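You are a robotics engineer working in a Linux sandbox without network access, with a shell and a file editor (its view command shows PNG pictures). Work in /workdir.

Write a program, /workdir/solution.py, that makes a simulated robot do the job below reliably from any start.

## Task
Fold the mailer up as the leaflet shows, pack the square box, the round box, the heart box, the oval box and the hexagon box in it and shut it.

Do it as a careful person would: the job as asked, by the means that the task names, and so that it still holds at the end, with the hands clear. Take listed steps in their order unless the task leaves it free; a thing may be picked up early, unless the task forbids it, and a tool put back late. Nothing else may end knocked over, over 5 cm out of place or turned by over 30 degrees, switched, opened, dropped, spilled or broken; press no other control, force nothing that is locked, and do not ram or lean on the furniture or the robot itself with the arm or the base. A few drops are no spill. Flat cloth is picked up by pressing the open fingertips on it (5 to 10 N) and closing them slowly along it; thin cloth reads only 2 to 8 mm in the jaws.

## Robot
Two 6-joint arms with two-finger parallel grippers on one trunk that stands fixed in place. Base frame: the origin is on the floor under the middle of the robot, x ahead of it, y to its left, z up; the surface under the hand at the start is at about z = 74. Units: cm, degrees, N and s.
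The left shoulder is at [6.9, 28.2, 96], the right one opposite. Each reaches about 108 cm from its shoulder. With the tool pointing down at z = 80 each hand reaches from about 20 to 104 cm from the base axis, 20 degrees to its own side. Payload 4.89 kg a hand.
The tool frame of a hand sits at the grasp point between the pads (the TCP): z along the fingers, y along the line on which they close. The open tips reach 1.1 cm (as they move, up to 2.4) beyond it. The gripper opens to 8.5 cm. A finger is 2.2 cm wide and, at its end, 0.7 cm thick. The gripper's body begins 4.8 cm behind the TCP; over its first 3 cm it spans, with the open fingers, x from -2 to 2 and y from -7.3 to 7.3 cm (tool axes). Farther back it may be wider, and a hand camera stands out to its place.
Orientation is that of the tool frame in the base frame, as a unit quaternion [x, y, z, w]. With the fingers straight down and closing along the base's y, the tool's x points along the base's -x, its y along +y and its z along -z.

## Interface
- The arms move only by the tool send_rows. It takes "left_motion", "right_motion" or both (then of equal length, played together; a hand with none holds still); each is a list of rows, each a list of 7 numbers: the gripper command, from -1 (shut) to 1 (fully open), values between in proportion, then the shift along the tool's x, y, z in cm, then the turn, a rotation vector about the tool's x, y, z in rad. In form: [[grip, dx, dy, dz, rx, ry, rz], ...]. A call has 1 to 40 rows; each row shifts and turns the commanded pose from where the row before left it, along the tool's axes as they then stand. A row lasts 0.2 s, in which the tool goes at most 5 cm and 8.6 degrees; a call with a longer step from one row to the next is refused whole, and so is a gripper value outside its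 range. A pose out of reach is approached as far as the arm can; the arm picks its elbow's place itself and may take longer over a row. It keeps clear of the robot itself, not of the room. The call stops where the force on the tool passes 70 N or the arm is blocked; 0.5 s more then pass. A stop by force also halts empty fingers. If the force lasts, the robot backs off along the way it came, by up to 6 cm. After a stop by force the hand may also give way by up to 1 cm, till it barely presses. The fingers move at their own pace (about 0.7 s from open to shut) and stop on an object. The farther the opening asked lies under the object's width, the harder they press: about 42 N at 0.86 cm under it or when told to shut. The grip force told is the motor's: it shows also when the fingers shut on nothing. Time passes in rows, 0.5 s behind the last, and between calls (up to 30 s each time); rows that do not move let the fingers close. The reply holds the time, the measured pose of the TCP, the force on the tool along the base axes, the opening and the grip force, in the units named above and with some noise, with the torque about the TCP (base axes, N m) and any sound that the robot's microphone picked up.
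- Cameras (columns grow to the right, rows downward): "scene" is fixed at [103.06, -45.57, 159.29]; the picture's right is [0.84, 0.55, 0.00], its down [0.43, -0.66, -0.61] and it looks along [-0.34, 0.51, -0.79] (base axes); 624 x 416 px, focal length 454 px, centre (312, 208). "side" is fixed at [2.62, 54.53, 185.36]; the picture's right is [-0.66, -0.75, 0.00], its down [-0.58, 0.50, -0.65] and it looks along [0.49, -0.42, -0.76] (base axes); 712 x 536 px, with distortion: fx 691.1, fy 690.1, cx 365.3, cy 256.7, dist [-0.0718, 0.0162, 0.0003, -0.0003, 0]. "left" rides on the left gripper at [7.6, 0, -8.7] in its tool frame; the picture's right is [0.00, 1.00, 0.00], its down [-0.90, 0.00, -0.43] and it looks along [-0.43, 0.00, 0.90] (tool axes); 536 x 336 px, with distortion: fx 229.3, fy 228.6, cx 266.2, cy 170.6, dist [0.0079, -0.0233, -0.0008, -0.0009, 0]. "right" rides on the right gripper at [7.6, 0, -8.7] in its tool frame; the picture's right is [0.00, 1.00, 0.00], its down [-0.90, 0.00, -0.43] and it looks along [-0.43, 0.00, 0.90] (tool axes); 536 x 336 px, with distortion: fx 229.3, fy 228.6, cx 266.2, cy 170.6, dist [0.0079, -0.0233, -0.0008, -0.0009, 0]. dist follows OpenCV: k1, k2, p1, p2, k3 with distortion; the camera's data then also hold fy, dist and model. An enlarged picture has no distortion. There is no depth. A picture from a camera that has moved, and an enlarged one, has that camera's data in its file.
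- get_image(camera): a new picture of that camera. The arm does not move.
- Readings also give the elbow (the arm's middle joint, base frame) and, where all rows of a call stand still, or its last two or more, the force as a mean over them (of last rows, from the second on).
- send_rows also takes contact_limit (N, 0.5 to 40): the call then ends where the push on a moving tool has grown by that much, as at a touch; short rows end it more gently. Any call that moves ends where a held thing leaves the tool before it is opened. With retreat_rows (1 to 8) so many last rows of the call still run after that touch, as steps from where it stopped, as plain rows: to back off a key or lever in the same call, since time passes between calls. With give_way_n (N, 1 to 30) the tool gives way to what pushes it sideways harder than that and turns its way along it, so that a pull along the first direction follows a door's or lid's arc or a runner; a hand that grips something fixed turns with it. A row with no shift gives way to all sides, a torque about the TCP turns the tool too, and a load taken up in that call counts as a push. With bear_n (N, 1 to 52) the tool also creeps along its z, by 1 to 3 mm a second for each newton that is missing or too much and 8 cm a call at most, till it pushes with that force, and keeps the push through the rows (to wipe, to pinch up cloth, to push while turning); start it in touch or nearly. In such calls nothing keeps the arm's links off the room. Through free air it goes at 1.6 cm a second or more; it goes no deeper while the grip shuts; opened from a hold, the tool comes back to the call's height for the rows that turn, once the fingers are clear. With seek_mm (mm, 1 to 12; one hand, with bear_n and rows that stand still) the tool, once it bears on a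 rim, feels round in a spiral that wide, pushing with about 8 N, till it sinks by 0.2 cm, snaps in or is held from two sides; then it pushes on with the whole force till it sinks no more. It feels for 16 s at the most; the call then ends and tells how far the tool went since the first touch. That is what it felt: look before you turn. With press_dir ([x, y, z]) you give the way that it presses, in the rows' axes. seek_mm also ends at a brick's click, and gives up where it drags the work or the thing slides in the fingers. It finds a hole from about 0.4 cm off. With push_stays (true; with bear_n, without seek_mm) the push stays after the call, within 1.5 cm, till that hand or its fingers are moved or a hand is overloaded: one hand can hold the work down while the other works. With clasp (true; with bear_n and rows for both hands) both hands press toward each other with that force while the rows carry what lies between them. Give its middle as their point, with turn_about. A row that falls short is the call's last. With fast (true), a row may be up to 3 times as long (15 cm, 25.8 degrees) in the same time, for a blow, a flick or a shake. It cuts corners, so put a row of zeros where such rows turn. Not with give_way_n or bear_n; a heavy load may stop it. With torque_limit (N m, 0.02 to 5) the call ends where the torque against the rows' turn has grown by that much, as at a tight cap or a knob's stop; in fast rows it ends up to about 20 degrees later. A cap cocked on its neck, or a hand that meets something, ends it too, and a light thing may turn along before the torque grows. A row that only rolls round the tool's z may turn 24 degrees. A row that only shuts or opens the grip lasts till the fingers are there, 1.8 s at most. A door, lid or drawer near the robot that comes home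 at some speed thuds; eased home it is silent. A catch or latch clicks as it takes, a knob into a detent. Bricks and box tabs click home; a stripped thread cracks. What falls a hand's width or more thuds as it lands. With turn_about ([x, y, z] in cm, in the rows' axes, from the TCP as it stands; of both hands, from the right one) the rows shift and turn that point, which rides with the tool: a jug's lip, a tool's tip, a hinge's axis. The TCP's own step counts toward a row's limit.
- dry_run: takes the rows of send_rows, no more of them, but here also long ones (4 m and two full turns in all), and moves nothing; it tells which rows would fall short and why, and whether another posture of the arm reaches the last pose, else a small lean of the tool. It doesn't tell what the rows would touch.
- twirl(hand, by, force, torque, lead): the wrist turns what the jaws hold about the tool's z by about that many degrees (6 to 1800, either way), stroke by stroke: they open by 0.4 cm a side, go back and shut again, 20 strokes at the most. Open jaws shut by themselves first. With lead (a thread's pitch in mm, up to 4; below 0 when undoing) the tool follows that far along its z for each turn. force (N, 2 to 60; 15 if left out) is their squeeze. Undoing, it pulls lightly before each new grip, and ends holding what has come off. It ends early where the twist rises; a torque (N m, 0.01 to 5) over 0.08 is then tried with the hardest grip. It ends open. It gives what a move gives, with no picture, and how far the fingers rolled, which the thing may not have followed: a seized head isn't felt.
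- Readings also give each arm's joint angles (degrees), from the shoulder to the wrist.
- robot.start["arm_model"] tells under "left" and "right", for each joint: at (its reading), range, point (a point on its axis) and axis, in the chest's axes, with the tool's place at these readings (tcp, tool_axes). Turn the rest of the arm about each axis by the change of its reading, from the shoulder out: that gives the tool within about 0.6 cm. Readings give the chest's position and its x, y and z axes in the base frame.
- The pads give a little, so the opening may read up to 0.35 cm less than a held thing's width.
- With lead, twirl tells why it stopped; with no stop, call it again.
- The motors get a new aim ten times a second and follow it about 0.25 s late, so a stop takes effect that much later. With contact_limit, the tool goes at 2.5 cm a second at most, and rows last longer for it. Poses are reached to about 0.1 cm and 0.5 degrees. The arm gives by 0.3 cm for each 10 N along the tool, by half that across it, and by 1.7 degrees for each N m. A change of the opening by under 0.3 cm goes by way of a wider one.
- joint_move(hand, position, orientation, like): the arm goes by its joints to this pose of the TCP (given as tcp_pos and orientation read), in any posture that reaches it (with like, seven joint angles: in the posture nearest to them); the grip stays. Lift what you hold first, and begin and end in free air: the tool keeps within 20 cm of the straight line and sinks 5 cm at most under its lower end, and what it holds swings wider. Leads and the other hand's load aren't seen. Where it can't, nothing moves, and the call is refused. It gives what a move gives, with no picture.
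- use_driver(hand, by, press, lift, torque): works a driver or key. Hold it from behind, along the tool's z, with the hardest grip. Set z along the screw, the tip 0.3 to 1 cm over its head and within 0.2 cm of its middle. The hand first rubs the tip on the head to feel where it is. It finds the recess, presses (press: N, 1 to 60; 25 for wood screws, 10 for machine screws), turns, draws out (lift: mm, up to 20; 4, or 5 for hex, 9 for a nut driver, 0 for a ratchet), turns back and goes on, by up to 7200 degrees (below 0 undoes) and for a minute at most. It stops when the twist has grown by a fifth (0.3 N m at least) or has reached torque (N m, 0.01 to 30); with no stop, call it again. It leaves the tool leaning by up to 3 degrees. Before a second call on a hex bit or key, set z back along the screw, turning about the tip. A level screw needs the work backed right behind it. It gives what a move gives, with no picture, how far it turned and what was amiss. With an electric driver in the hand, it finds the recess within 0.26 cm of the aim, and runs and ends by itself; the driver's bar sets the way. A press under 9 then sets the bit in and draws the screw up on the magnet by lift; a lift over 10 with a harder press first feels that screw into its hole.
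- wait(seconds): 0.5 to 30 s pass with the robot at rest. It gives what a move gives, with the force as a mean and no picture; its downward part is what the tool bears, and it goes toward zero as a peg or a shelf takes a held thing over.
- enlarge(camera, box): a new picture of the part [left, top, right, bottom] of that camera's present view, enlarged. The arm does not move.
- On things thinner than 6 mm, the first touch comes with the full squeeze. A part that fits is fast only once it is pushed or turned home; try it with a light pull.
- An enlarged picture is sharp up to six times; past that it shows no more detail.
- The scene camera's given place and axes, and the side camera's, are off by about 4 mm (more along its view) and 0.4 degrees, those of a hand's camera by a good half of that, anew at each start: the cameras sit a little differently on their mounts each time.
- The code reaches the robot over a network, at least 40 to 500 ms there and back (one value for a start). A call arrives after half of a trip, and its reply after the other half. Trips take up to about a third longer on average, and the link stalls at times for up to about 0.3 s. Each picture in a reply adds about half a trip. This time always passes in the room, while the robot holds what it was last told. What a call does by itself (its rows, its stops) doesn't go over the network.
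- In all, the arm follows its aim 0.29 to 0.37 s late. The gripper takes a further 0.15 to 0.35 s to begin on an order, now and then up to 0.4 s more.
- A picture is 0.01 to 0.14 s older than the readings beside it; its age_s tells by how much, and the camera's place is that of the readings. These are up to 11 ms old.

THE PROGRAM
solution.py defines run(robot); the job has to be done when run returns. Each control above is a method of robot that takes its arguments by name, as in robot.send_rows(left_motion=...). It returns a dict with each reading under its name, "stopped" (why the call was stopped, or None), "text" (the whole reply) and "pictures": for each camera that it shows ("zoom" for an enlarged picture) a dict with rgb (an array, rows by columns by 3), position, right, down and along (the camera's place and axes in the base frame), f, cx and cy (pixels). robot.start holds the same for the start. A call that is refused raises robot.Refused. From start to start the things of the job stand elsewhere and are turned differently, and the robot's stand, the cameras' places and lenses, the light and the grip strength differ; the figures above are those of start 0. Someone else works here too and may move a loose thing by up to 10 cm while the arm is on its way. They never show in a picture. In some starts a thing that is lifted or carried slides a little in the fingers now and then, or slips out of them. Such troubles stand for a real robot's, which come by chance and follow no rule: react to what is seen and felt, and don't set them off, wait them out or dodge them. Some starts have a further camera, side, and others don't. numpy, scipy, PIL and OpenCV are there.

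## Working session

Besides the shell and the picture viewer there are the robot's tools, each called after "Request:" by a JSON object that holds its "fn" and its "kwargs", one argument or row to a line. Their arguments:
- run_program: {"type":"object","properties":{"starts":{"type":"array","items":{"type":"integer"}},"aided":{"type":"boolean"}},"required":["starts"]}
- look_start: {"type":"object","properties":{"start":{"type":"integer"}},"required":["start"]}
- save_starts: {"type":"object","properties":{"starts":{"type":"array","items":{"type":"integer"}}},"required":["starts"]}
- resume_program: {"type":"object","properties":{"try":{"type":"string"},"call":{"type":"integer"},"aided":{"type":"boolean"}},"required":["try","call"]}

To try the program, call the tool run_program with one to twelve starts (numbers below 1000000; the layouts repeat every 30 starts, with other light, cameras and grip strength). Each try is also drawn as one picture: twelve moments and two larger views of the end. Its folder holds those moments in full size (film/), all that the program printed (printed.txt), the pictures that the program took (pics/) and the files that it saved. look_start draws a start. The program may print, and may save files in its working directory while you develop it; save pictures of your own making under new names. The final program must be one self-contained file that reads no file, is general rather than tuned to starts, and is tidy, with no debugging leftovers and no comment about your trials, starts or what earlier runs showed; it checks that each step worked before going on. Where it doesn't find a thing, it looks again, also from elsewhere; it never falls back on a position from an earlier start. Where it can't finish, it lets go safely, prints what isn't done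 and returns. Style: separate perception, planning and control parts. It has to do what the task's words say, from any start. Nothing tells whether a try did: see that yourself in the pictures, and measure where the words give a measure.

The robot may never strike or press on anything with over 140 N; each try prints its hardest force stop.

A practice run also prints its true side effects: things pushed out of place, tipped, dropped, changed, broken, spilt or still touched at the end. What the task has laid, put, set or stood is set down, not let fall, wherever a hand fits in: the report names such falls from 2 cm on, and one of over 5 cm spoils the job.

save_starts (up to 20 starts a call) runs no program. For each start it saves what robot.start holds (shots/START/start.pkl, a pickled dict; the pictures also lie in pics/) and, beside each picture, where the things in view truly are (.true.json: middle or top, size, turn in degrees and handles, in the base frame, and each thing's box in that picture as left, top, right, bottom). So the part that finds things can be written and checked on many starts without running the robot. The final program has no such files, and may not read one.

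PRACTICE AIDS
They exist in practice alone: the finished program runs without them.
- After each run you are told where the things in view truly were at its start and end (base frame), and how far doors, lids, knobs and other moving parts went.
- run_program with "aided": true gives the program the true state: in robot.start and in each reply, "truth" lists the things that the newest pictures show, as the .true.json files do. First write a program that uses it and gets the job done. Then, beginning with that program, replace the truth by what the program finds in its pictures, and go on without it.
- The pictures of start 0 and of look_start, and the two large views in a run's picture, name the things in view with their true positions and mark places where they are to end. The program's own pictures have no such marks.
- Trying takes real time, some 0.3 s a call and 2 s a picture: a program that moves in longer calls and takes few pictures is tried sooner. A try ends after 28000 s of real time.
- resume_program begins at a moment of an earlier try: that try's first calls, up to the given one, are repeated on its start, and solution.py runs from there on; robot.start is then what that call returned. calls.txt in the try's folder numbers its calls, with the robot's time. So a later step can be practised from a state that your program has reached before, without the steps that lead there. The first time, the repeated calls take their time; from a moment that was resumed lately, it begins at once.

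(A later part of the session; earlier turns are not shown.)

Request:
{"fn": "run_program", "kwargs": {
  "starts": [92,72,74,75,77,79]
}}

```text
start 92: the program ran to its end; ended at 1077 s after 388 calls; force stops 0; side effects: none; picture: runs/069_start92/film.png
truly, at the start (base frame, cm): mailer middle [79.1, -6.0, 74.1], turned -24.0 degrees; square box middle [90.9, -22.8, 75.5], turned 162.0 degrees; mailer inside top [79.2, -5.9, 74.3], turned -24.0 degrees; round box middle [74.3, 33.1, 75.5], turned 17.0 degrees; heart box middle [68.3, -26.3, 75.3], turned 118.0 degrees; oval box middle [97.3, 25.5, 75.4], turned -146.0 degrees; hexagon box middle [71.4, -35.8, 75.5], turned -49.0 degrees; mailer left back ear middle [72.7, 6.9, 74.1], turned to 0.0 degrees (shut 90.0, open 0.0); mailer left lid wing middle [77.2, 14.8, 74.1], turned to 0.0 degrees (shut 90.0, open 0.0); mailer left side middle [68.9, -1.4, 74.1], turned to 0.0 degrees (shut 90.0, open 0.0); mailer lid middle [86.4, 10.3, 74.1], turned to 0.0 degrees (shut 90.0, open 0.0); mailer back wall middle [82.9, 2.4, 74.1], turned to -0.0 degrees (shut 90.0, open 0.0); mailer inner wall middle [73.4, -18.8, 74.1], turned to 0.0 degrees (shut 90.0, open 0.0); mailer lid flap middle [89.8, 17.9, 74.1], turned to 0.0 degrees (shut 90.0, open 0.0); mailer wall top middle [74.4, -16.6, 74.1], turned to -0.0 degrees (shut 90.0, open 0.0); mailer left front ear middle [65.1, -10.0, 74.1], turned to -0.0 degrees (shut 90.0, open 0.0)
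truly, at the end (base frame, cm): mailer middle [69.0, -8.9, 74.1], turned -1.0 degrees; square box middle [74.3, -11.3, 75.8], turned -180.0 degrees; mailer inside top [69.0, -8.8, 74.3], turned -1.0 degrees; round box middle [63.5, -11.3, 75.8], turned 15.0 degrees; heart box middle [70.0, -5.4, 75.6], turned -138.0 degrees; oval box middle [69.1, -11.7, 75.7], turned 177.0 degrees; hexagon box middle [64.3, -6.2, 75.8], turned 29.0 degrees; mailer wall top middle [68.9, -15.8, 78.2], turned to 94.1 degrees (shut 90.0, open 0.0); mailer front wall middle [68.9, -16.1, 76.2], turned to 89.3 degrees (shut 90.0, open 0.0); mailer inner wall middle [68.9, -15.4, 76.2], turned to 84.9 degrees (shut 90.0, open 0.0); mailer lid flap middle [68.9, -15.0, 76.3], turned to 85.0 degrees (shut 90.0, open 0.0); mailer right front ear middle [75.5, -15.9, 76.2], turned to 89.5 degrees (shut 90.0, open 0.0); mailer left side middle [59.9, -8.8, 76.2], turned to 89.6 degrees (shut 90.0, open 0.0); mailer lid middle [69.0, -8.2, 78.1], turned to 94.4 degrees (shut 90.0, open 0.0); mailer left lid wing middle [60.5, -8.3, 76.5], turned to 95.2 degrees (shut 90.0, open 0.0); mailer right lid wing middle [77.6, -8.6, 76.5], turned to 96.2 degrees (shut 90.0, open 0.0)
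truly, parts that move: mailer left back ear turns from 90 (shut) to 0 (open) degrees: 0 at the start, -51 to 137.3 on the way, 83.5 at the end; mailer left lid wing turns from 90 (shut) to 0 (open) degrees: 0 at the start, 0 to 166.2 on the way, 95.2 at the end; mailer left side turns from 90 (shut) to 0 (open) degrees: 0 at the start, -1 to 152.1 on the way, 89.6 at the end; mailer lid turns from 90 (shut) to 0 (open) degrees: 0 at the start, -13.2 to 94.4 on the way, 94.4 at the end; mailer back wall turns from 90 (shut) to 0 (open) degrees: -0 at the start, -0.2 to 90.6 on the way, 87.1 at the end; mailer inner wall turns from 90 (shut) to 0 (open) degrees: 0 at the start, -0.2 to 109.6 on the way, 84.9 at the end; mailer lid flap turns from 90 (shut) to 0 (open) degrees: 0 at the start, 0 to 135.3 on the way, 85 at the end; mailer wall top turns from 90 (shut) to 0 (open) degrees: -0 at the start, -0 to 97.7 on the way, 94.1 at the end
raise the sides: stopped in row 9 (right hand): the held thing left the tool; the commanded pose is now the measured one

start 72: the program ran to its end; ended at 1044 s after 377 calls; force stops 0; side effects: none; picture: runs/069_start72/film.png
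truly, at the start (base frame, cm): mailer middle [79.9, -0.8, 74.1], turned -5.0 degrees; square box middle [73.9, -23.2, 75.5], turned 16.0 degrees; mailer inside top [80.0, -0.6, 74.3], turned -5.0 degrees; round box middle [60.8, 17.6, 75.5], turned 57.0 degrees; heart box middle [92.0, -37.8, 75.3], turned 23.0 degrees; oval box middle [87.8, 32.4, 75.4], turned -103.0 degrees; hexagon box middle [67.4, -30.7, 75.5], turned 11.0 degrees; mailer left back ear middle [69.6, 9.4, 74.1], turned to 0.0 degrees (shut 90.0, open 0.0); mailer left lid wing middle [71.4, 18.3, 74.1], turned to 0.0 degrees (shut 90.0, open 0.0); mailer left side middle [68.8, 0.3, 74.1], turned to 0.0 degrees (shut 90.0, open 0.0); mailer left front ear middle [67.9, -9.1, 74.1], turned to -0.0 degrees (shut 90.0, open 0.0); mailer inner wall middle [78.7, -14.7, 74.1], turned to 0.0 degrees (shut 90.0, open 0.0); mailer wall top middle [78.9, -12.3, 74.1], turned to -0.0 degrees (shut 90.0, open 0.0); mailer front wall middle [79.1, -9.9, 74.1], turned to -0.0 degrees (shut 90.0, open 0.0); mailer lid middle [81.6, 17.1, 74.1], turned to 0.0 degrees (shut 90.0, open 0.0); mailer back wall middle [80.8, 8.4, 74.1], turned to -0.0 degrees (shut 90.0, open 0.0)
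truly, at the end (base frame, cm): mailer middle [68.6, -9.8, 74.1], turned -1.0 degrees; square box middle [73.9, -12.5, 75.8], turned -1.0 degrees; mailer inside top [68.6, -9.6, 74.3], turned -1.0 degrees; round box middle [63.0, -12.1, 75.8], turned 74.0 degrees; heart box middle [70.6, -6.2, 75.6], turned 135.0 degrees; oval box middle [68.4, -12.6, 75.7], turned -180.0 degrees; hexagon box middle [63.8, -7.0, 75.8], turned 89.0 degrees; mailer wall top middle [68.4, -16.7, 78.3], turned to 89.5 degrees (shut 90.0, open 0.0); mailer left front ear middle [61.8, -16.5, 76.2], turned to 89.5 degrees (shut 90.0, open 0.0); mailer front wall middle [68.4, -17.0, 76.2], turned to 89.3 degrees (shut 90.0, open 0.0); mailer inner wall middle [68.4, -16.3, 76.2], turned to 89.6 degrees (shut 90.0, open 0.0); mailer lid flap middle [68.4, -15.8, 76.7], turned to 86.6 degrees (shut 90.0, open 0.0); mailer right front ear middle [75.0, -16.8, 76.2], turned to 89.5 degrees (shut 90.0, open 0.0); mailer lid middle [68.6, -9.1, 78.3], turned to 92.7 degrees (shut 90.0, open 0.0); mailer left lid wing middle [60.0, -9.2, 76.8], turned to 94.4 degrees (shut 90.0, open 0.0); mailer left side middle [59.4, -9.6, 76.2], turned to 89.4 degrees (shut 90.0, open 0.0)
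truly, parts that move: mailer left back ear turns from 90 (shut) to 0 (open) degrees: 0 at the start, -26 to 139.6 on the way, 83.9 at the end; mailer left lid wing turns from 90 (shut) to 0 (open) degrees: 0 at the start, -0.1 to 168.8 on the way, 94.4 at the end; mailer left side turns from 90 (shut) to 0 (open) degrees: 0 at the start, -0.5 to 145.2 on the way, 89.4 at the end; mailer left front ear turns from 90 (shut) to 0 (open) degrees: -0 at the start, -26 to 137.1 on the way, 89.5 at the end; mailer inner wall turns from 90 (shut) to 0 (open) degrees: 0 at the start, -0.2 to 122 on the way, 89.6 at the end; mailer wall top turns from 90 (shut) to 0 (open) degrees: -0 at the start, -0 to 95.6 on the way, 89.5 at the end; mailer front wall turns from 90 (shut) to 0 (open) degrees: -0 at the start, -0.1 to 90.7 on the way, 89.3 at the end; mailer lid turns from 90 (shut) to 0 (open) degrees: 0 at the start, -19.6 to 92.7 on the way, 92.7 at the end

start 74: the program ran to its end; ended at 952 s after 368 calls; force stops 0; side effects: none; picture: runs/069_start74/film.png
truly, at the start (base frame, cm): mailer middle [76.0, -5.9, 74.1], turned 19.0 degrees; square box middle [79.9, -27.2, 75.5], turned 158.0 degrees; mailer inside top [76.0, -5.8, 74.3], turned 19.0 degrees; round box middle [70.4, 27.3, 75.5], turned 149.0 degrees; heart box middle [70.6, -30.1, 75.3], turned 144.0 degrees; oval box middle [87.2, 16.8, 75.4], turned 125.0 degrees; hexagon box middle [91.2, -33.0, 75.5], turned 38.0 degrees; mailer lid flap middle [67.7, 18.9, 74.1], turned to 0.0 degrees (shut 90.0, open 0.0); mailer left front ear middle [68.4, -18.4, 74.1], turned to -0.0 degrees (shut 90.0, open 0.0); mailer left lid wing middle [60.5, 8.1, 74.1], turned to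 0.0 degrees (shut 90.0, open 0.0); mailer lid middle [70.3, 11.1, 74.1], turned to 0.0 degrees (shut 90.0, open 0.0); mailer inner wall middle [80.5, -19.2, 74.1], turned to 0.0 degrees (shut 90.0, open 0.0); mailer wall top middle [79.7, -16.9, 74.1], turned to -0.0 degrees (shut 90.0, open 0.0); mailer front wall middle [79.0, -14.7, 74.1], turned to -0.0 degrees (shut 90.0, open 0.0); mailer right lid wing middle [80.0, 14.6, 74.1], turned to 0.0 degrees (shut 90.0, open 0.0); mailer back wall middle [73.1, 2.8, 74.1], turned to -0.0 degrees (shut 90.0, open 0.0)
truly, at the end (base frame, cm): mailer middle [69.3, -9.1, 74.1], turned 1.0 degrees; square box middle [74.7, -11.4, 75.8], turned -179.0 degrees; mailer inside top [69.3, -8.9, 74.3], turned 1.0 degrees; round box middle [63.8, -11.4, 75.8], turned 152.0 degrees; heart box middle [70.1, -5.3, 75.6], turned -135.0 degrees; hexagon box middle [64.6, -6.1, 75.8], turned 150.0 degrees; mailer wall top middle [69.3, -15.9, 78.2], turned to 91.0 degrees (shut 90.0, open 0.0); mailer left front ear middle [62.7, -16.0, 76.2], turned to 89.5 degrees (shut 90.0, open 0.0); mailer front wall middle [69.3, -16.2, 76.2], turned to 89.3 degrees (shut 90.0, open 0.0); mailer inner wall middle [69.3, -15.5, 76.2], turned to 88.0 degrees (shut 90.0, open 0.0); mailer lid flap middle [69.3, -15.2, 76.0], turned to 87.2 degrees (shut 90.0, open 0.0); mailer right front ear middle [75.9, -15.8, 76.2], turned to 89.5 degrees (shut 90.0, open 0.0); mailer left side middle [60.1, -9.1, 76.2], turned to 89.4 degrees (shut 90.0, open 0.0); mailer lid middle [69.2, -8.5, 77.9], turned to 92.9 degrees (shut 90.0, open 0.0); mailer left lid wing middle [60.7, -8.8, 76.4], turned to 93.7 degrees (shut 90.0, open 0.0); mailer right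 lid wing middle [77.8, -8.7, 76.4], turned to 94.1 degrees (shut 90.0, open 0.0)
truly, parts that move: mailer lid flap turns from 90 (shut) to 0 (open) degrees: 0 at the start, 0 to 128.9 on the way, 87.2 at the end; mailer left front ear turns from 90 (shut) to 0 (open) degrees: -0 at the start, -56.2 to 142.4 on the way, 89.5 at the end; mailer left lid wing turns from 90 (shut) to 0 (open) degrees: 0 at the start, -0.1 to 164.4 on the way, 93.7 at the end; mailer lid turns from 90 (shut) to 0 (open) degrees: 0 at the start, -15.4 to 92.9 on the way, 92.9 at the end; mailer inner wall turns from 90 (shut) to 0 (open) degrees: 0 at the start, -0.2 to 108.9 on the way, 88 at the end; mailer wall top turns from 90 (shut) to 0 (open) degrees: -0 at the start, -0 to 98.5 on the way, 91 at the end; mailer front wall turns from 90 (shut) to 0 (open) degrees: -0 at the start, -0 to 90.7 on the way, 89.3 at the end; mailer right lid wing turns from 90 (shut) to 0 (open) degrees: 0 at the start, 0 to 158 on the way, 94.1 at the end

start 75: the program ran to its end; ended at 919 s after 376 calls; force stops 0; side effects: none; picture: runs/069_start75/film.png
truly, at the start (base frame, cm): mailer middle [82.3, -9.2, 74.1], turned 2.0 degrees; square box middle [72.3, -39.2, 75.5], turned -118.0 degrees; mailer inside top [82.3, -9.0, 74.3], turned 2.0 degrees; round box middle [66.6, -3.6, 75.5], turned 173.0 degrees; heart box middle [79.3, -48.2, 75.3], turned 50.0 degrees; oval box middle [75.1, 24.3, 75.4], turned -58.0 degrees; hexagon box middle [89.9, -33.6, 75.5], turned -149.0 degrees; mailer left lid wing middle [71.4, 8.6, 74.1], turned to 0.0 degrees (shut 90.0, open 0.0); mailer left back ear middle [70.8, -0.5, 74.1], turned to 0.0 degrees (shut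 90.0, open 0.0); mailer lid middle [81.6, 8.7, 74.1], turned to 0.0 degrees (shut 90.0, open 0.0); mailer left side middle [71.1, -9.6, 74.1], turned to 0.0 degrees (shut 90.0, open 0.0); mailer lid flap middle [81.3, 17.0, 74.1], turned to 0.0 degrees (shut 90.0, open 0.0); mailer back wall middle [81.9, 0.0, 74.1], turned to -0.0 degrees (shut 90.0, open 0.0); mailer left front ear middle [71.5, -19.0, 74.1], turned to -0.0 degrees (shut 90.0, open 0.0); mailer right lid wing middle [91.8, 9.4, 74.1], turned to 0.0 degrees (shut 90.0, open 0.0); mailer right back ear middle [93.1, 0.4, 74.1], turned to 0.0 degrees (shut 90.0, open 0.0)
truly, at the end (base frame, cm): mailer middle [74.0, -9.0, 74.1], turned -1.0 degrees; square box middle [79.6, -11.4, 75.8], turned -90.0 degrees; mailer inside top [74.0, -8.9, 74.3], turned -1.0 degrees; round box middle [68.5, -11.3, 75.8], turned 143.0 degrees; heart box middle [76.3, -5.4, 75.6], turned 134.0 degrees; oval box middle [74.2, -11.7, 75.7], turned 0.0 degrees; hexagon box middle [69.3, -6.2, 75.8], turned -30.0 degrees; mailer wall top middle [73.9, -15.9, 78.2], turned to 92.5 degrees (shut 90.0, open 0.0); mailer front wall middle [73.9, -16.2, 76.2], turned to 89.3 degrees (shut 90.0, open 0.0); mailer inner wall middle [73.9, -15.5, 76.2], turned to 86.5 degrees (shut 90.0, open 0.0); mailer lid flap middle [73.9, -15.0, 76.2], turned to 84.8 degrees (shut 90.0, open 0.0); mailer right front ear middle [80.5, -15.9, 76.2], turned to 89.5 degrees (shut 90.0, open 0.0); mailer left side middle [64.8, -8.9, 76.2], turned to 89.6 degrees (shut 90.0, open 0.0); mailer left lid wing middle [65.4, -8.4, 76.5], turned to 94.0 degrees (shut 90.0, open 0.0); mailer lid middle [74.0, -8.3, 78.0], turned to 94.7 degrees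 (shut 90.0, open 0.0)
truly, parts that move: mailer left lid wing turns from 90 (shut) to 0 (open) degrees: 0 at the start, 0 to 165.6 on the way, 94 at the end; mailer left back ear turns from 90 (shut) to 0 (open) degrees: 0 at the start, -44.7 to 135 on the way, 84.1 at the end; mailer lid turns from 90 (shut) to 0 (open) degrees: 0 at the start, -25 to 94.7 on the way, 94.7 at the end; mailer left side turns from 90 (shut) to 0 (open) degrees: 0 at the start, -0.6 to 150.4 on the way, 89.6 at the end; mailer lid flap turns from 90 (shut) to 0 (open) degrees: 0 at the start, 0 to 132.8 on the way, 84.8 at the end; mailer back wall turns from 90 (shut) to 0 (open) degrees: -0 at the start, -0.2 to 90.6 on the way, 87.1 at the end; mailer left front ear turns from 90 (shut) to 0 (open) degrees: -0 at the start, -44.8 to 138.7 on the way, 89.5 at the end; mailer right lid wing turns from 90 (shut) to 0 (open) degrees: 0 at the start, 0 to 155.2 on the way, 92.4 at the end

start 77: the program ran to its end; ended at 911 s after 372 calls; force stops 0; side effects: none; picture: runs/069_start77/film.png
truly, at the start (base frame, cm): mailer middle [77.1, -12.4, 74.1], turned 21.0 degrees; square box middle [78.9, -37.2, 75.5], turned 174.0 degrees; mailer inside top [77.0, -12.2, 74.3], turned 21.0 degrees; round box middle [65.4, 25.6, 75.5], turned 12.0 degrees; heart box middle [62.6, -32.3, 75.3], turned -45.0 degrees; oval box middle [87.0, 20.6, 75.4], turned 97.0 degrees; hexagon box middle [98.3, -34.1, 75.5], turned -96.0 degrees; mailer left front ear middle [69.9, -25.1, 74.1], turned to -0.0 degrees (shut 90.0, open 0.0); mailer lid flap middle [67.9, 12.1, 74.1], turned to 0.0 degrees (shut 90.0, open 0.0); mailer left lid wing middle [61.1,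 1.0, 74.1], turned to 0.0 degrees (shut 90.0, open 0.0); mailer inner wall middle [82.0, -25.5, 74.1], turned to 0.0 degrees (shut 90.0, open 0.0); mailer wall top middle [81.2, -23.3, 74.1], turned to -0.0 degrees (shut 90.0, open 0.0); mailer front wall middle [80.3, -21.0, 74.1], turned to -0.0 degrees (shut 90.0, open 0.0); mailer left side middle [66.6, -16.4, 74.1], turned to 0.0 degrees (shut 90.0, open 0.0); mailer lid middle [70.8, 4.4, 74.1], turned to -0.0 degrees (shut 90.0, open 0.0); mailer left back ear middle [63.4, -7.8, 74.1], turned to 0.0 degrees (shut 90.0, open 0.0)
truly, at the end (base frame, cm): mailer middle [69.1, -8.8, 74.1], turned 0.0 degrees; square box middle [74.5, -11.1, 75.8], turned -180.0 degrees; mailer inside top [69.1, -8.7, 74.3], turned 0.0 degrees; round box middle [63.6, -11.2, 75.8], turned 18.0 degrees; heart box middle [71.1, -6.4, 75.6], turned 43.0 degrees; oval box middle [69.3, -11.5, 75.7], turned 179.0 degrees; hexagon box middle [64.3, -5.9, 75.8], turned -31.0 degrees; mailer wall top middle [69.1, -15.7, 78.3], turned to 89.8 degrees (shut 90.0, open 0.0); mailer left front ear middle [62.5, -15.7, 76.2], turned to 89.5 degrees (shut 90.0, open 0.0); mailer front wall middle [69.1, -16.0, 76.2], turned to 89.3 degrees (shut 90.0, open 0.0); mailer inner wall middle [69.1, -15.3, 76.2], turned to 89.2 degrees (shut 90.0, open 0.0); mailer lid flap middle [69.1, -14.9, 76.7], turned to 86.6 degrees (shut 90.0, open 0.0); mailer lid middle [69.1, -8.1, 78.3], turned to 92.7 degrees (shut 90.0, open 0.0); mailer left side middle [60.0, -8.8, 76.2], turned to 89.4 degrees (shut 90.0, open 0.0); mailer left lid wing middle [60.6, -8.4, 76.8], turned to 94.3 degrees (shut 90.0, open 0.0); mailer right lid wing middle [77.7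, -8.4, 76.8], turned to 97.3 degrees (shut 90.0, open 0.0)
truly, parts that move: mailer left front ear turns from 90 (shut) to 0 (open) degrees: -0 at the start, -31.5 to 140.8 on the way, 89.5 at the end; mailer lid flap turns from 90 (shut) to 0 (open) degrees: 0 at the start, 0 to 138.8 on the way, 86.6 at the end; mailer left lid wing turns from 90 (shut) to 0 (open) degrees: 0 at the start, 0 to 166.9 on the way, 94.3 at the end; mailer inner wall turns from 90 (shut) to 0 (open) degrees: 0 at the start, -0.3 to 123.6 on the way, 89.2 at the end; mailer wall top turns from 90 (shut) to 0 (open) degrees: -0 at the start, -0 to 95.5 on the way, 89.8 at the end; mailer front wall turns from 90 (shut) to 0 (open) degrees: -0 at the start, -0 to 90.7 on the way, 89.3 at the end; mailer left side turns from 90 (shut) to 0 (open) degrees: 0 at the start, -0.5 to 147.3 on the way, 89.4 at the end; mailer lid turns from 90 (shut) to 0 (open) degrees: -0 at the start, -20.6 to 92.7 on the way, 92.7 at the end

start 79: the program ran to its end; ended at 948 s after 370 calls; force stops 0; side effects: none; picture: runs/069_start79/film.png
truly, at the start (base frame, cm): mailer middle [77.2, -10.8, 74.1], turned -5.0 degrees; square box middle [71.2, -37.0, 75.5], turned -166.0 degrees; mailer inside top [77.2, -10.6, 74.3], turned -5.0 degrees; round box middle [85.2, 21.4, 75.5], turned -106.0 degrees; heart box middle [92.7, -37.0, 75.3], turned -83.0 degrees; oval box middle [65.6, 19.9, 75.4], turned -72.0 degrees; hexagon box middle [103.0, -36.0, 75.5], turned -12.0 degrees; mailer left lid wing middle [68.6, 8.2, 74.1], turned to 0.0 degrees (shut 90.0, open 0.0); mailer left front ear middle [65.3, -19.2, 74.1], turned to -0.0 degrees (shut 90.0, open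 0.0); mailer left back ear middle [66.9, -0.7, 74.1], turned to 0.0 degrees (shut 90.0, open 0.0); mailer inner wall middle [76.0, -24.7, 74.1], turned to 0.0 degrees (shut 90.0, open 0.0); mailer wall top middle [76.2, -22.4, 74.1], turned to -0.0 degrees (shut 90.0, open 0.0); mailer left side middle [66.1, -9.8, 74.1], turned to 0.0 degrees (shut 90.0, open 0.0); mailer front wall middle [76.4, -20.0, 74.1], turned to -0.0 degrees (shut 90.0, open 0.0); mailer lid middle [78.8, 7.1, 74.1], turned to 0.0 degrees (shut 90.0, open 0.0); mailer lid flap middle [79.5, 15.3, 74.1], turned to 0.0 degrees (shut 90.0, open 0.0)
truly, at the end (base frame, cm): mailer middle [68.6, -9.3, 74.1], turned -1.0 degrees; square box middle [73.9, -11.5, 75.8], turned 180.0 degrees; mailer inside top [68.6, -9.1, 74.3], turned -1.0 degrees; round box middle [62.9, -11.5, 75.8], turned -105.0 degrees; heart box middle [70.6, -6.7, 75.6], turned 40.0 degrees; oval box middle [68.8, -12.0, 75.7], turned -1.0 degrees; hexagon box middle [63.7, -6.3, 75.8], turned 89.0 degrees; mailer wall top middle [68.5, -16.1, 78.2], turned to 90.8 degrees (shut 90.0, open 0.0); mailer left front ear middle [61.9, -16.0, 76.2], turned to 89.5 degrees (shut 90.0, open 0.0); mailer front wall middle [68.5, -16.5, 76.2], turned to 89.3 degrees (shut 90.0, open 0.0); mailer lid flap middle [68.5, -15.3, 76.7], turned to 86.6 degrees (shut 90.0, open 0.0); mailer inner wall middle [68.5, -15.7, 76.2], turned to 88.2 degrees (shut 90.0, open 0.0); mailer right front ear middle [75.1, -16.2, 76.2], turned to 89.5 degrees (shut 90.0, open 0.0); mailer lid middle [68.6, -8.6, 78.3], turned to 92.6 degrees (shut 90.0, open 0.0); mailer left lid wing middle [60.0, -8.7, 76.8], turned to 94.2 degrees (shut 90.0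, open 0.0); mailer left side middle [59.5, -9.1, 76.2], turned to 89.4 degrees (shut 90.0, open 0.0)
truly, parts that move: mailer left lid wing turns from 90 (shut) to 0 (open) degrees: 0 at the start, -0.1 to 165.6 on the way, 94.2 at the end; mailer left front ear turns from 90 (shut) to 0 (open) degrees: -0 at the start, -37.5 to 141.4 on the way, 89.5 at the end; mailer left back ear turns from 90 (shut) to 0 (open) degrees: 0 at the start, -37.5 to 138.5 on the way, 83.5 at the end; mailer inner wall turns from 90 (shut) to 0 (open) degrees: 0 at the start, -0.2 to 122.6 on the way, 88.2 at the end; mailer wall top turns from 90 (shut) to 0 (open) degrees: -0 at the start, -0 to 95.5 on the way, 90.8 at the end; mailer left side turns from 90 (shut) to 0 (open) degrees: 0 at the start, -0.5 to 148.6 on the way, 89.4 at the end; mailer front wall turns from 90 (shut) to 0 (open) degrees: -0 at the start, -0.1 to 90.7 on the way, 89.3 at the end; mailer lid turns from 90 (shut) to 0 (open) degrees: 0 at the start, -8.2 to 92.6 on the way, 92.6 at the end
```

View /workdir/runs/069_start92/film.png

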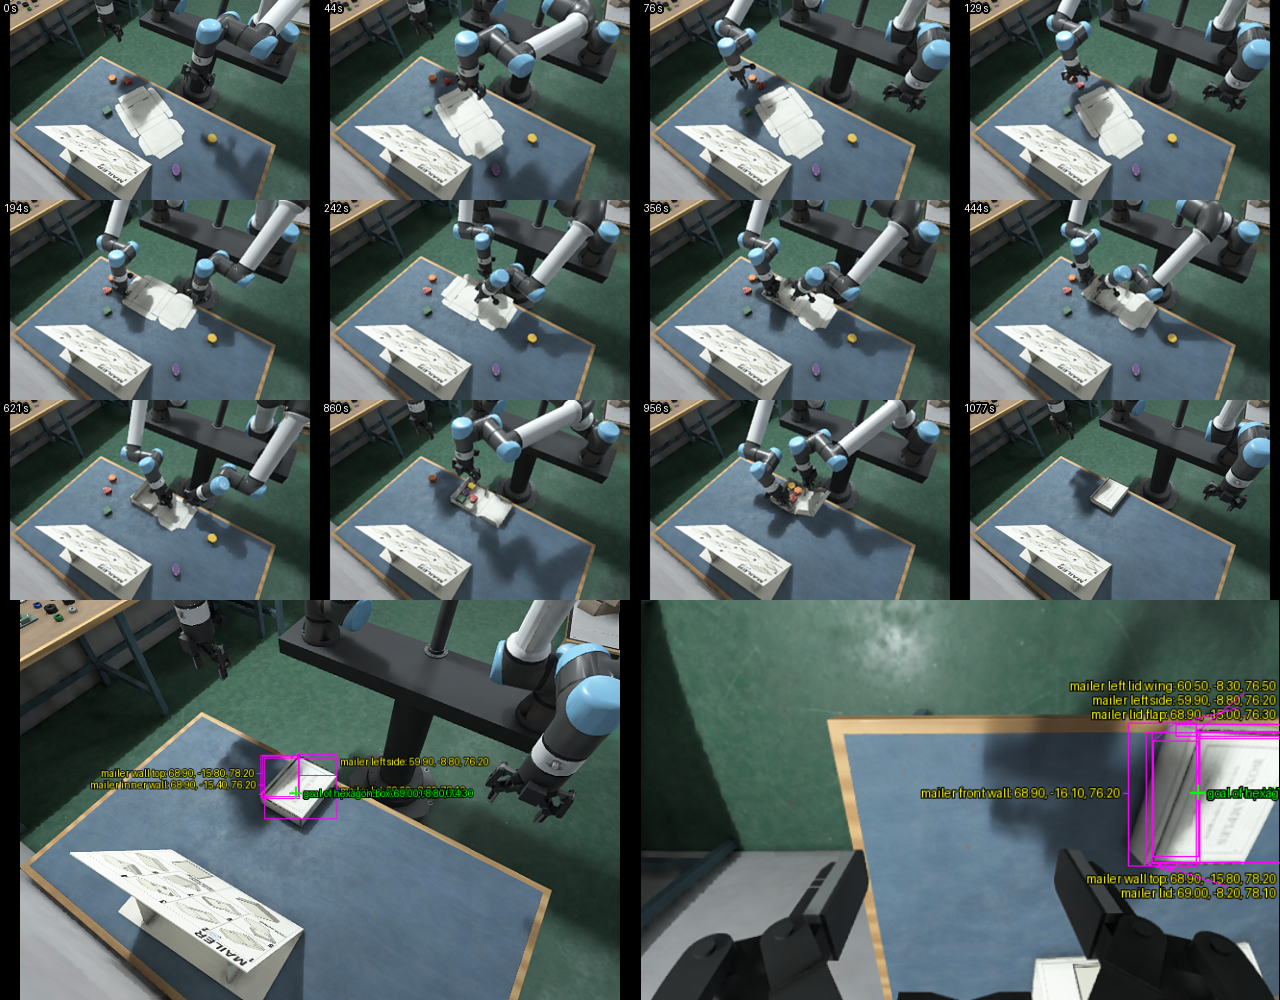

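```bash
cd /workdir && for s in 92 72 74 75 77 79; do echo "== $s"; cat runs/069_start$s/printed.txt; done; sed -n 520,1000p solution.py
```

```text
== 92
raise the sides: stopped in row 9 (right hand): the held thing left the tool; the commanded pose is now the measured one
== 72
== 74
== 75
== 77
== 79
    model, seen = (cv2.convexHull(points.astype(np.float32)) for points in (view.project(corners), blob))
    shared = cv2.intersectConvexConvex(model, seen)[0]
    return shared / (cv2.contourArea(model) + cv2.contourArea(seen) - shared)


def find_box(view, name, table, floor=0.):
    """How well the box shows in this view as one that stands (0 to 1), and its x, y and turn."""
    def corners(box):
        return box_corners(name, standing(name, box, floor))

    def refined(blob, yaw):
        def gaps(values):
            return np.r_[_overshoot(view, blob, corners(values)) - values[3], values[3]]

        middle = view.on_level(blob.mean(0), TABLE + floor + BOXES[name].height / 2)
        return least_squares(gaps, [*middle[:2], yaw, 0], loss='soft_l1', x_scale=(1, 1, 20, 5), max_nfev=8)

    best = 0, None
    for blob in _blobs(view, name, table):
        box = min((refined(blob, yaw) for yaw in range(0, BOXES[name].period, 30)), key=lambda fit: fit.cost).x[:3]
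        best = max(best, (_overlap(view, blob, corners(box)), box), key=lambda result: result[0])
    return best


def _lines(view, body, curves):
    """How much each of some parallel curves on a box stands out in colour from those beside it."""
    pixels = view.project(np.array(curves) @ body.axes.T + body.middle)
    colours = np.stack([sample(channel, pixels, 1) for channel in cv2.split(view.rgb)], -1)
    ground = (colours[:-4] + colours[4:]) / 2
    return np.median(np.linalg.norm(colours[2:-2] - ground, axis=-1) / (ground.max(-1) + 1e-9), axis=1)


def _right_way_round(views, name, body):
    """A box's top bears a gold line, and the seam of its lid is nearer to the top than to the bottom."""
    (ring, _, outward), height, up = EDGES[name], BOXES[name].height, body.axes[2]
    if abs(up[2]) > 0.6:
        curves = [scale * ring + np.sign(up[2]) * height / 2 * Z for scale in np.linspace(0.54, 0.9, 13)]
        return (np.mean([_lines(view, body, curves).max() for view in views]) > 0.02) == (up[2] > 0)
    curves = [ring[outward @ up > 0.5] + part * height * Z for part in np.linspace(-0.36, 0.36, 14)]
    return sum(_lines(view, body, curves) for view in views).argmax() >= 5


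def find_body(views, name, table):
    """How well the box shows in these views from several sides (0 to 1), and how it lies."""
    seen = [(view, max(blobs, key=cv2.contourArea)) for view in views if (blobs := _blobs(view, name, table))]
    if len(seen) < 2:
        return 0, None

    def body(values):
        return Body(values[:3], Rotation.from_rotvec(values[3:6]).as_matrix())

    def gaps(values):
        corners = box_corners(name, body(values))
        gap = np.concatenate([_overshoot(view, blob, corners) for view, blob in seen]) - values[6]
        return np.r_[np.where(gap > 0, np.sqrt(np.log1p(gap ** 2)), gap), 3 * values[6]]    # walls may hide a part

    middle = least_squares(lambda point: np.concatenate([view.project(point) - blob.mean(0) for view, blob in seen]),
                           seen[0][0].on_level(seen[0][1].mean(0), TABLE + 2)).x
    turns = [Rotation.from_euler('ZXZ', angles, degrees=True).as_rotvec()
             for angles in product(range(0, 360, 30), (0, 45, 90), range(0, BOXES[name].period, 30))]
    guesses = sorted((np.r_[middle, rotation, 0] for rotation in np.unique(np.round(turns, 3), axis=0)),
                     key=lambda values: np.sum(gaps(values) ** 2))
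    found = body(min((least_squares(gaps, guess, loss='soft_l1', max_nfev=20) for guess in guesses[:16]),
                     key=lambda fit: fit.cost).x)
    if not _right_way_round([view for view, _ in seen], name, found):
        found = Body(found.middle, found.axes @ turn([*BOXES[name].outline[0], 0], 180))
    return np.percentile([_overlap(view, blob, box_corners(name, found)) for view, blob in seen], 75), found


# =============================================================================
# Planning
# =============================================================================

HANDS = ('left', 'right')
SIDE = {'left': 1, 'right': -1}
SHUT, OPEN = 0., 8.5
TIP = 2.39          # how far the shut fingertips reach beyond the TCP
FINGER = 1.1        # half the width of a finger
HOVER = 7           # from this far off, a box is looked at before it is grasped
SQUEEZE = 0.6       # the jaws are told this much less than a box's width; a full grip may crush it

# What is left out of a pose stays as it was.
Pose = namedtuple('Pose', 'place axes opening', defaults=(None, None, None))
# A hold is a way to take a box.  Before it lets go, the tool leans back by `swing` and turns by one of `spins`.
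Hold = namedtuple('Hold', 'point width closing lean cost swing spins', defaults=(0, (0,)))
Grasp = namedtuple('Grasp', 'hand pose hold span rotation foot')
Posture = namedtuple('Posture', 'stretch bearing roll wrist')

# Place of each box in the mailer, and the direction in which the jaws hold it there.
CELLS = {
    'square box': (5.35, -2.4, Y), 'oval box': (-0.1, -2.7, Y), 'round box': (-5.6, -2.4, Y),
    'heart box': (1.2, 3.0, X), 'hexagon box': (-4.9, 2.9, X),
}
FREE_CELL = (5.6, 3.8)


def tip_length(opening):
    """The fingers swing on links, so their tips draw back as they open."""
    return TIP + 5.715 * (np.sqrt(1 - (opening / 11.43 - 0.105) ** 2) - cosd(6))


def heading(direction):
    return np.degrees(np.arctan2(direction[1], direction[0]))


def tool_axes(camera, lean=0, toward=None):
    """Axes of a tool that points down with its camera on one side and its wrist leaning over."""
    x = unit([*camera[:2], 0])
    tilt = turn(np.cross(Z, x if toward is None else [*toward[:2], 0]), lean)
    return tilt @ np.c_[x, np.cross(-Z, x), -Z]


def raised(pose, height):
    return pose._replace(place=pose.place + height * Z)


def backed(pose, distance):
    return pose._replace(place=pose.place - distance * pose.axes[:, 2])


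class Tool:
    """One way of holding the fingers in a frame, and the point of them that does the work.

    That point is the middle of the tips' lowest edge; with `lead`, of the edge that faces that way.
    """

    def __init__(self, frame, camera, lean=0, toward=None, lead=None):
        self.frame = frame
        self.local_axes = tool_axes(camera, lean, toward)
        x, _, z = (frame.axes @ self.local_axes).T
        self.axes = np.c_[x, np.cross(z, x), z]
        self.contact = np.r_[-np.sign(self.axes[2, :2].round(2)) * (FINGER, 0.75), TIP]
        if lead is not None:
            self.contact[0] = FINGER * np.sign(self.direction(lead)[0])

    def direction(self, local):
        """A direction of the frame in the tool's axes."""
        return self.frame.axes @ local @ self.axes

    def at(self, point, opening=None, contact=None):
        contact = self.contact if contact is None else contact
        return Pose(self.frame.world(point) - self.axes @ contact, self.axes, opening)

    def point(self, pose):
        return self.frame.local(pose.place + pose.axes @ self.contact)


def arm_base(hand):
    return vec(6, 42 * SIDE[hand], 96)


def posture(hand, pose):
    """How far the arm is stretched at this pose, where it points and how far its last joint is rolled."""
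    x, _, z = pose.axes.T
    flange = pose.place - 24.2 * z - arm_base(hand)
    bearing = heading(flange) + SIDE[hand] * np.degrees(np.arcsin(13.4 / np.hypot(*flange[:2])))
    ahead, across = vec(cosd(bearing), sind(bearing), 0), vec(-sind(bearing), cosd(bearing), 0)
    link = unit(np.cross(z, across))
    wrist = flange - 10 * link
    roll = np.degrees(np.arctan2(np.cross(link, x) @ z, -link @ x))
    return Posture(np.hypot(wrist @ ahead, wrist[2]), bearing, roll, wrist + arm_base(hand))


def reachable(hand, pose, stretch=80.4):
    arm = posture(hand, pose)
    return arm.stretch < stretch and abs(arm.roll) < 168


def within_reach(hand, pose):
    """The pose, drawn toward the arm's base as far as need be."""
    inward = unit((arm_base(hand) - pose.place) * (1, 1, 0))
    while posture(hand, pose).stretch > 79:
        pose = pose._replace(place=pose.place + inward)
    return pose


def route(hand, start, goal, height, table):
    """Poses that lead up to a height, across and down, clear of the leaflet and the wrist's stop."""
    def lifted(pose):
        return raised(pose, max(0, TABLE + height - (pose.place + TIP * pose.axes[:, 2])[2]))

    first, last = lifted(start), lifted(goal)
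    middle = (first.place + last.place) / 2
    if table is not None:
        room = table.read(table.leaflet_distance, np.linspace(first.place, last.place, 20))
        if room.min() < min(room[0] - 0.5, room[-1] - 0.5, 10):
            near, far = sorted((first.place, last.place), key=lambda place: place[0])
            middle[:2] = near[0], far[1]
    swing = Rotation.from_matrix(first.axes.T @ last.axes)
    halfway = Rotation.from_rotvec(swing.as_rotvec() / 2).as_matrix()
    rolled = [arm.bearing + arm.roll for arm in (posture(hand, first), posture(hand, last))]
    if abs(rolled[1] - rolled[0]) > 150:
        halfway = halfway @ turn(Z, wrap(heading(-(first.axes @ halfway)[:, 0]) - np.mean(rolled)))
    return [first, Pose(middle, first.axes @ halfway, goal.opening), last, goal]


class Obstacles:
    """What stands on the table, as footprints with heights."""

    def __init__(self, table, frame, angles, boxes):
        self.table = table
        walls = table.paint([panel for panel in panel_polygons(frame, angles) if panel[:, 2].max() > TABLE + 1])
        others = table.paint([Frame(*box).world(solid(BOXES[name].outline)) for name, box in boxes.items()])
        self.layers = [(table.distance(walls), WALL + CARD), (table.distance(others), 3 + CARD),
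                       (table.leaflet_distance, 30)]

    def clearance(self, hand, pose, closed=None):
        """Smallest gap between these things and the gripper, taken as a set of balls, as it closes so far."""
        half, tip = pose.opening / 2, tip_length(pose.opening)
        fingers = [(x, s * (y + 0.4), tip - back, 0.45) for x, s, y, back in product(
            (-0.7, 0.7), (-1, 1), np.linspace(half, closed / 2, 4) if closed else [half], (0.4, 2))]
        balls = np.array([
            *fingers, *[(0, s * (half / 2 + 2.2), -3, 1.2) for s in (-1, 1)],
            *[(0, s * 5.2, -6.4, 2.1) for s in (-1, 1)],
            (8, 0, -9.7, 2.4), (-4, 0, -10, 2.2), (0, 0, -14, 4.4), (0, 0, -24, 4.6)])
        points = np.r_[balls[:, :3] @ pose.axes.T + pose.place, [posture(hand, pose).wrist]]
        radii, heights = np.r_[balls[:, 3], 5.5], points[:, 2] - TABLE
        gaps = [np.hypot(self.table.read(distance, points), np.maximum(heights - top, 0)) - radii
                for distance, top in self.layers]
        return min(np.min(gaps), (heights - radii)[len(fingers):].min())

    def room(self, points):
        return np.min([self.table.read(distance, points) for distance, _ in self.layers], axis=0)


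def standing_holds(name, box, leans, skews=(0,)):
    shape = BOXES[name]
    return [Hold(Frame(*box).world([*grip.point, shape.height - 0.9]), grip.width,
                 box[2] + grip.angle + flip + skew, lean, abs(lean) / 10 + abs(skew) / 8)
            for grip, flip, lean, skew in product(shape.grips, (0, 180), leans, skews)]


def righting_holds(name, body):
    """Holds that turn a box toward standing, and as a second choice those that only get it out."""
    top = body.axes[:, 2]
    tilt = np.degrees(np.arccos(top[2]))
    if 15 < tilt < 165:
        ways = [(heading(top) - 90, min(tilt - 15, 80), 0), (heading(top) - 90, 0, 10), (heading(top), 0, 10)]
    else:
        closings = [heading(body.axes @ turn(Z, grip.angle) @ X) for grip in BOXES[name].grips]
        ways = [(closing, 80 * (tilt > 90), 0) for closing in closings] + [(closing, 0, 10) for closing in closings]
    holds = []
    for (closing, swing, cost), sense, extra in product(ways, (1, -1), (0, -10, 10)):
        across = turn(Z, closing) @ X
        extent = (box_corners(name, body) - body.middle) @ across
        point = body.middle + (extent.max() + extent.min()) / 2 * across + 0.4 * top * (1 if tilt < 135 else -1)
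        holds.append(Hold(point, np.ptp(extent), closing + 90 * (1 - sense), sense * (swing / 2 + extra),
                          cost + abs(extra) / 10, sense * swing, (0, 90, -90, 180) if swing else (90, -90, 0)))
    return holds


def make_grasp(hand, name, body, hold):
    """`foot` is the point that comes to rest on the table under the box's middle, after the rotation."""
    camera = turn(Z, hold.closing) @ Y
    axes, corners = tool_axes(camera, hold.lean), box_corners(name, body) - body.middle
    rotation = tool_axes(camera, hold.lean - hold.swing) @ axes.T
    pads = vec(*hold.point[:2], max(hold.point[2], TABLE + 1.7 + 0.5 * abs(sind(hold.lean))))
    span = np.ptp(corners @ axes[:, 1])
    pose = Pose(pads - axes[:, 2] * (tip_length(hold.width) - 1), axes, span)
    return Grasp(hand, pose, hold, span, rotation, body.middle + (corners @ rotation[2]).min() * rotation[2])


def carried(grasp, place, spin):
    """The pose at which the held box rests at a place, spun by an angle."""
    rotation = turn(Z, spin) @ grasp.rotation
    return Pose(place + rotation @ (grasp.pose.place - grasp.foot), rotation @ grasp.pose.axes, grasp.hold.width + 0.7)


def ranked_grasps(name, body, holds, obstacles):
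    """The grasps that the arms can make, the best first."""
    found = []
    for hand, hold in product(HANDS, holds):
        grasp = make_grasp(hand, name, body, hold)
        if not (reachable(hand, grasp.pose, 81.2) and reachable(hand, backed(grasp.pose, HOVER), 82)):
            continue
        arm = posture(hand, grasp.pose)
        for margin in (2.2, 1.0):
            pose = grasp.pose._replace(opening=grasp.span + margin)
            gap = obstacles.clearance(hand, pose, hold.width - SQUEEZE)
            if gap > -0.2:
                found.append((hold.cost + abs(arm.roll) / 150 - margin - 4 * min(gap, 0.8) + arm.stretch / 20
                              + 2 * max(arm.stretch - 79.5, 0), grasp._replace(pose=pose)))
            if gap > 0.8:
                break
    return [grasp for _, grasp in sorted(found, key=lambda item: item[0])]


def cell_pose(grasp, name, frame, obstacles):
    """The pose that puts the held box in its cell, if there is one."""
    x, y, closing = CELLS[name]
    poses = [carried(grasp, frame.world([x, y, CARD]), heading(frame.axes @ closing) + flip - grasp.hold.closing)
             for flip in (0, 180)]
    poses = [pose for pose in poses
             if reachable(grasp.hand, pose) and obstacles.clearance(grasp.hand, pose) > -0.5]
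    return min(poses, key=lambda pose: abs(posture(grasp.hand, pose).roll), default=None)


def parking_pose(grasp, table, keep_clear, boxes, obstacles):
    """The pose that sets the held box down on a free spot close by, well within the arm's reach."""
    base = arm_base(grasp.hand)[:2]
    reach = np.linalg.norm(table.xy - base, axis=-1)
    free = (table.distance(~table.top) > 3) & (table.distance(keep_clear) > 7.5) & (reach < 84)
    free &= table.leaflet_distance > 10
    for box in boxes.values():
        free &= np.linalg.norm(table.xy - box[:2], axis=-1) > 9
    spots = table.xy[::3, ::3][free[::3, ::3]]
    spots = sorted(spots, key=lambda spot: np.linalg.norm(spot - grasp.foot[:2]))
    for spot, spin in product(spots, grasp.hold.spins):
        pose = carried(grasp, vec(*spot, TABLE), spin + heading(spot - base) - heading(grasp.foot[:2] - base))
        if reachable(grasp.hand, pose) and obstacles.clearance(grasp.hand, pose) > 0.4:
            return pose
    return None


def way_out(frame, place, obstacles):
    """A spot at which to hold the mailer down, and a shift in line with it that frees a box at this place."""
    spots = [vec(x, -6.8, WALL + CARD / 2) if place[1] > 0 else vec(x, 17, CARD) for x in (-6, -3, 0, 3, 6)]
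    ways = [(spot, length * unit((spot - place) * (1, 1, 0))) for spot, length in product(spots, (3.5, -3.5))]
    return max(ways, key=lambda way: obstacles.room(frame.world(place + np.outer((0.3, 0.6, 1), way[1]))).sum())


def poses_around(hand, place, obstacles):
    """Poses from which a hand's camera sees what lies under a place, from up to four sides."""
    for camera in _arc(0, 1, 45, 315, 4):
        for distance in (4, 9, 14):
            pose = within_reach(hand, Pose(place + (*distance * camera, 0), tool_axes(camera), OPEN))
            if reachable(hand, pose) and obstacles.clearance(hand, pose) > 2:
                yield pose
                break


def work_place(table, frame):
    """Where both arms reach all round the mailer; its near side juts out over the table's edge."""
    return frame.at((min(table.edge + 9.5, 75), 8.5 if frame.mirrored else -8.5, 0))


def cage(frame, diagonal, z=0., gap=0.):
    """Poses of the front and the lid hand with a fingertip in each of two opposite corners of the blank."""
    poses = []
    for across, along, (x, y) in ((diagonal, -1, (8.82, -12.2)), (-diagonal, 1, (LID_X, 23.7))):
        tool = Tool(frame, -X, 6 * (across > 0), lead=-across * X)
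        poses.append(tool.at((across * (x + gap), y + along * (0.75 + gap), z), SHUT))
    return poses


def swept_area(table, start, goal):
    """What the mailer and the fingers in its corners pass over on the way."""
    hull = solid([(-12, -15), (12, -15), (11.5, 26), (-11.5, 26)])
    frames = [start.at(pose) for pose in np.linspace(start.pose, goal.pose, 12)]
    return table.paint([polygon for frame in frames for polygon in [frame.world(hull), *panel_polygons(frame)]])


# =============================================================================
# Control
# =============================================================================

class Hitch(Failure):
    """Something went amiss that a new look and a new try may mend."""


class Blocked(Hitch):
    """The fingers cannot get to where they should."""


class Arms:
    """Turns poses into rows, and keeps track of the poses that the robot was told."""

    MAX_ROWS = 40

    def __init__(self, robot):
        self.robot = robot
        self.reading = robot.start
        self.aims = {hand: self.measured(hand) for hand in HANDS}
        self.clicks = 0
        self.carrying = None    # the grasp, while a box is in a hand

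    def measured(self, hand):
        axes = Rotation.from_quat(self.reading[hand + '_orientation']).as_matrix()
        return Pose(vec(*self.reading[hand + '_tcp_pos']), axes, self.reading[hand + '_opening'])

    def force(self, hand):
        return vec(*self.reading[hand + '_wrist_force'])

    def resync(self, hand):
        self.aims[hand] = self.measured(hand)._replace(opening=self.aims[hand].opening)

    def _interpolate(self, hand, way, step, swing):
        poses, last = [], self.aims[hand]
        for pose in way:
            pose = Pose(*(old if new is None else new for old, new in zip(last, pose)))
            shift = pose.place - last.place
            rotation = Rotation.from_matrix(last.axes.T @ pose.axes).as_rotvec(degrees=True)
            count = int(np.ceil(max(np.linalg.norm(shift) / step, np.linalg.norm(rotation) / swing, 0.1) - 1e-6))
            for part in np.arange(1, count + 1) / count:
                axes = last.axes @ Rotation.from_rotvec(rotation * part, degrees=True).as_matrix()
                poses.append(Pose(last.place + shift * part, axes, pose.opening))
            last = pose
        return poses

    def _row(self, hand, pose):
        last, self.aims[hand] = self.aims[hand], pose
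        row = np.r_[np.clip(2 * pose.opening / OPEN - 1, -1, 1), (pose.place - last.place) @ last.axes,
                    Rotation.from_matrix(last.axes.T @ pose.axes).as_rotvec()]
        return row.round(7).tolist()

    def move(self, ways, step=4., swing=8., rest=0, touch=None):
        """Lead hands through their poses; True if a touch ended it."""
        paths = {hand: self._interpolate(hand, way, step, swing) for hand, way in ways.items()}
        count = max(map(len, paths.values())) + rest
        options = {'contact_limit': touch} if touch else {}
        for first in range(0, count, self.MAX_ROWS):
            span = range(first, min(first + self.MAX_ROWS, count))
            rows = {hand + '_motion': [self._row(hand, path[min(i, len(path) - 1)]) for i in span]
                    for hand, path in paths.items()}
            self.reading = self.robot.send_rows(**rows, **options)
            self.clicks += sum(line.count('click') for line in self.reading['text'].splitlines()
                               if line.startswith('heard'))
            stopped = self.reading['stopped']
            if not stopped:
                continue
            told = {hand: paths.get(hand, [self.aims[hand]]) for hand in HANDS}
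            for hand in HANDS:
                self.resync(hand)
            if 'held thing' in stopped and not self.carrying:
                # Only card has sprung out of the jaws: both hands take up again what they were doing.
                done = first + int(re.search(r'row (\d+)', stopped)[1])
                return self.move({hand: path[min(done, len(path) - 1):] for hand, path in told.items()},
                                 step, swing, rest, touch)
            if touch and 'held thing' not in stopped:
                return True
            raise Hitch(stopped)
        late = self._late(ways)
        if late:
            self.reading = self.robot.wait(seconds=0.8)
            late = self._late(late)
        for hand in late:
            self.resync(hand)
        if late:
            raise Hitch(f'the {late[0]} hand fell short of its aim')
        return False

    def _late(self, hands):
        """Those hands that are farther from their aims than the force on them explains."""
        return [hand for hand in hands if np.linalg.norm(self.measured(hand).place - self.aims[hand].place)
                > 1.2 + np.linalg.norm(self.force(hand)) / 12]


class Hand:
    """One gripper with its camera."""

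    def __init__(self, arms, name):
        self.arms, self.name = arms, name
        self.camera = Camera(name)
        self.table = None

    @property
    def aim(self):
        return self.arms.aims[self.name]

    @property
    def pose(self):
        return self.arms.measured(self.name)

    @property
    def force(self):
        return self.arms.force(self.name)

    @property
    def holding(self):
        return self.pose.opening - self.aim.opening > SQUEEZE / 3

    def move(self, *way, **options):
        return self.arms.move({self.name: way}, **options)

    def route(self, goal, height=9):
        return route(self.name, self.aim, goal, height, self.table)

    def travel(self, goal, height=9, **options):
        return self.move(*self.route(goal, height), **options)

    def jaws(self, opening):
```

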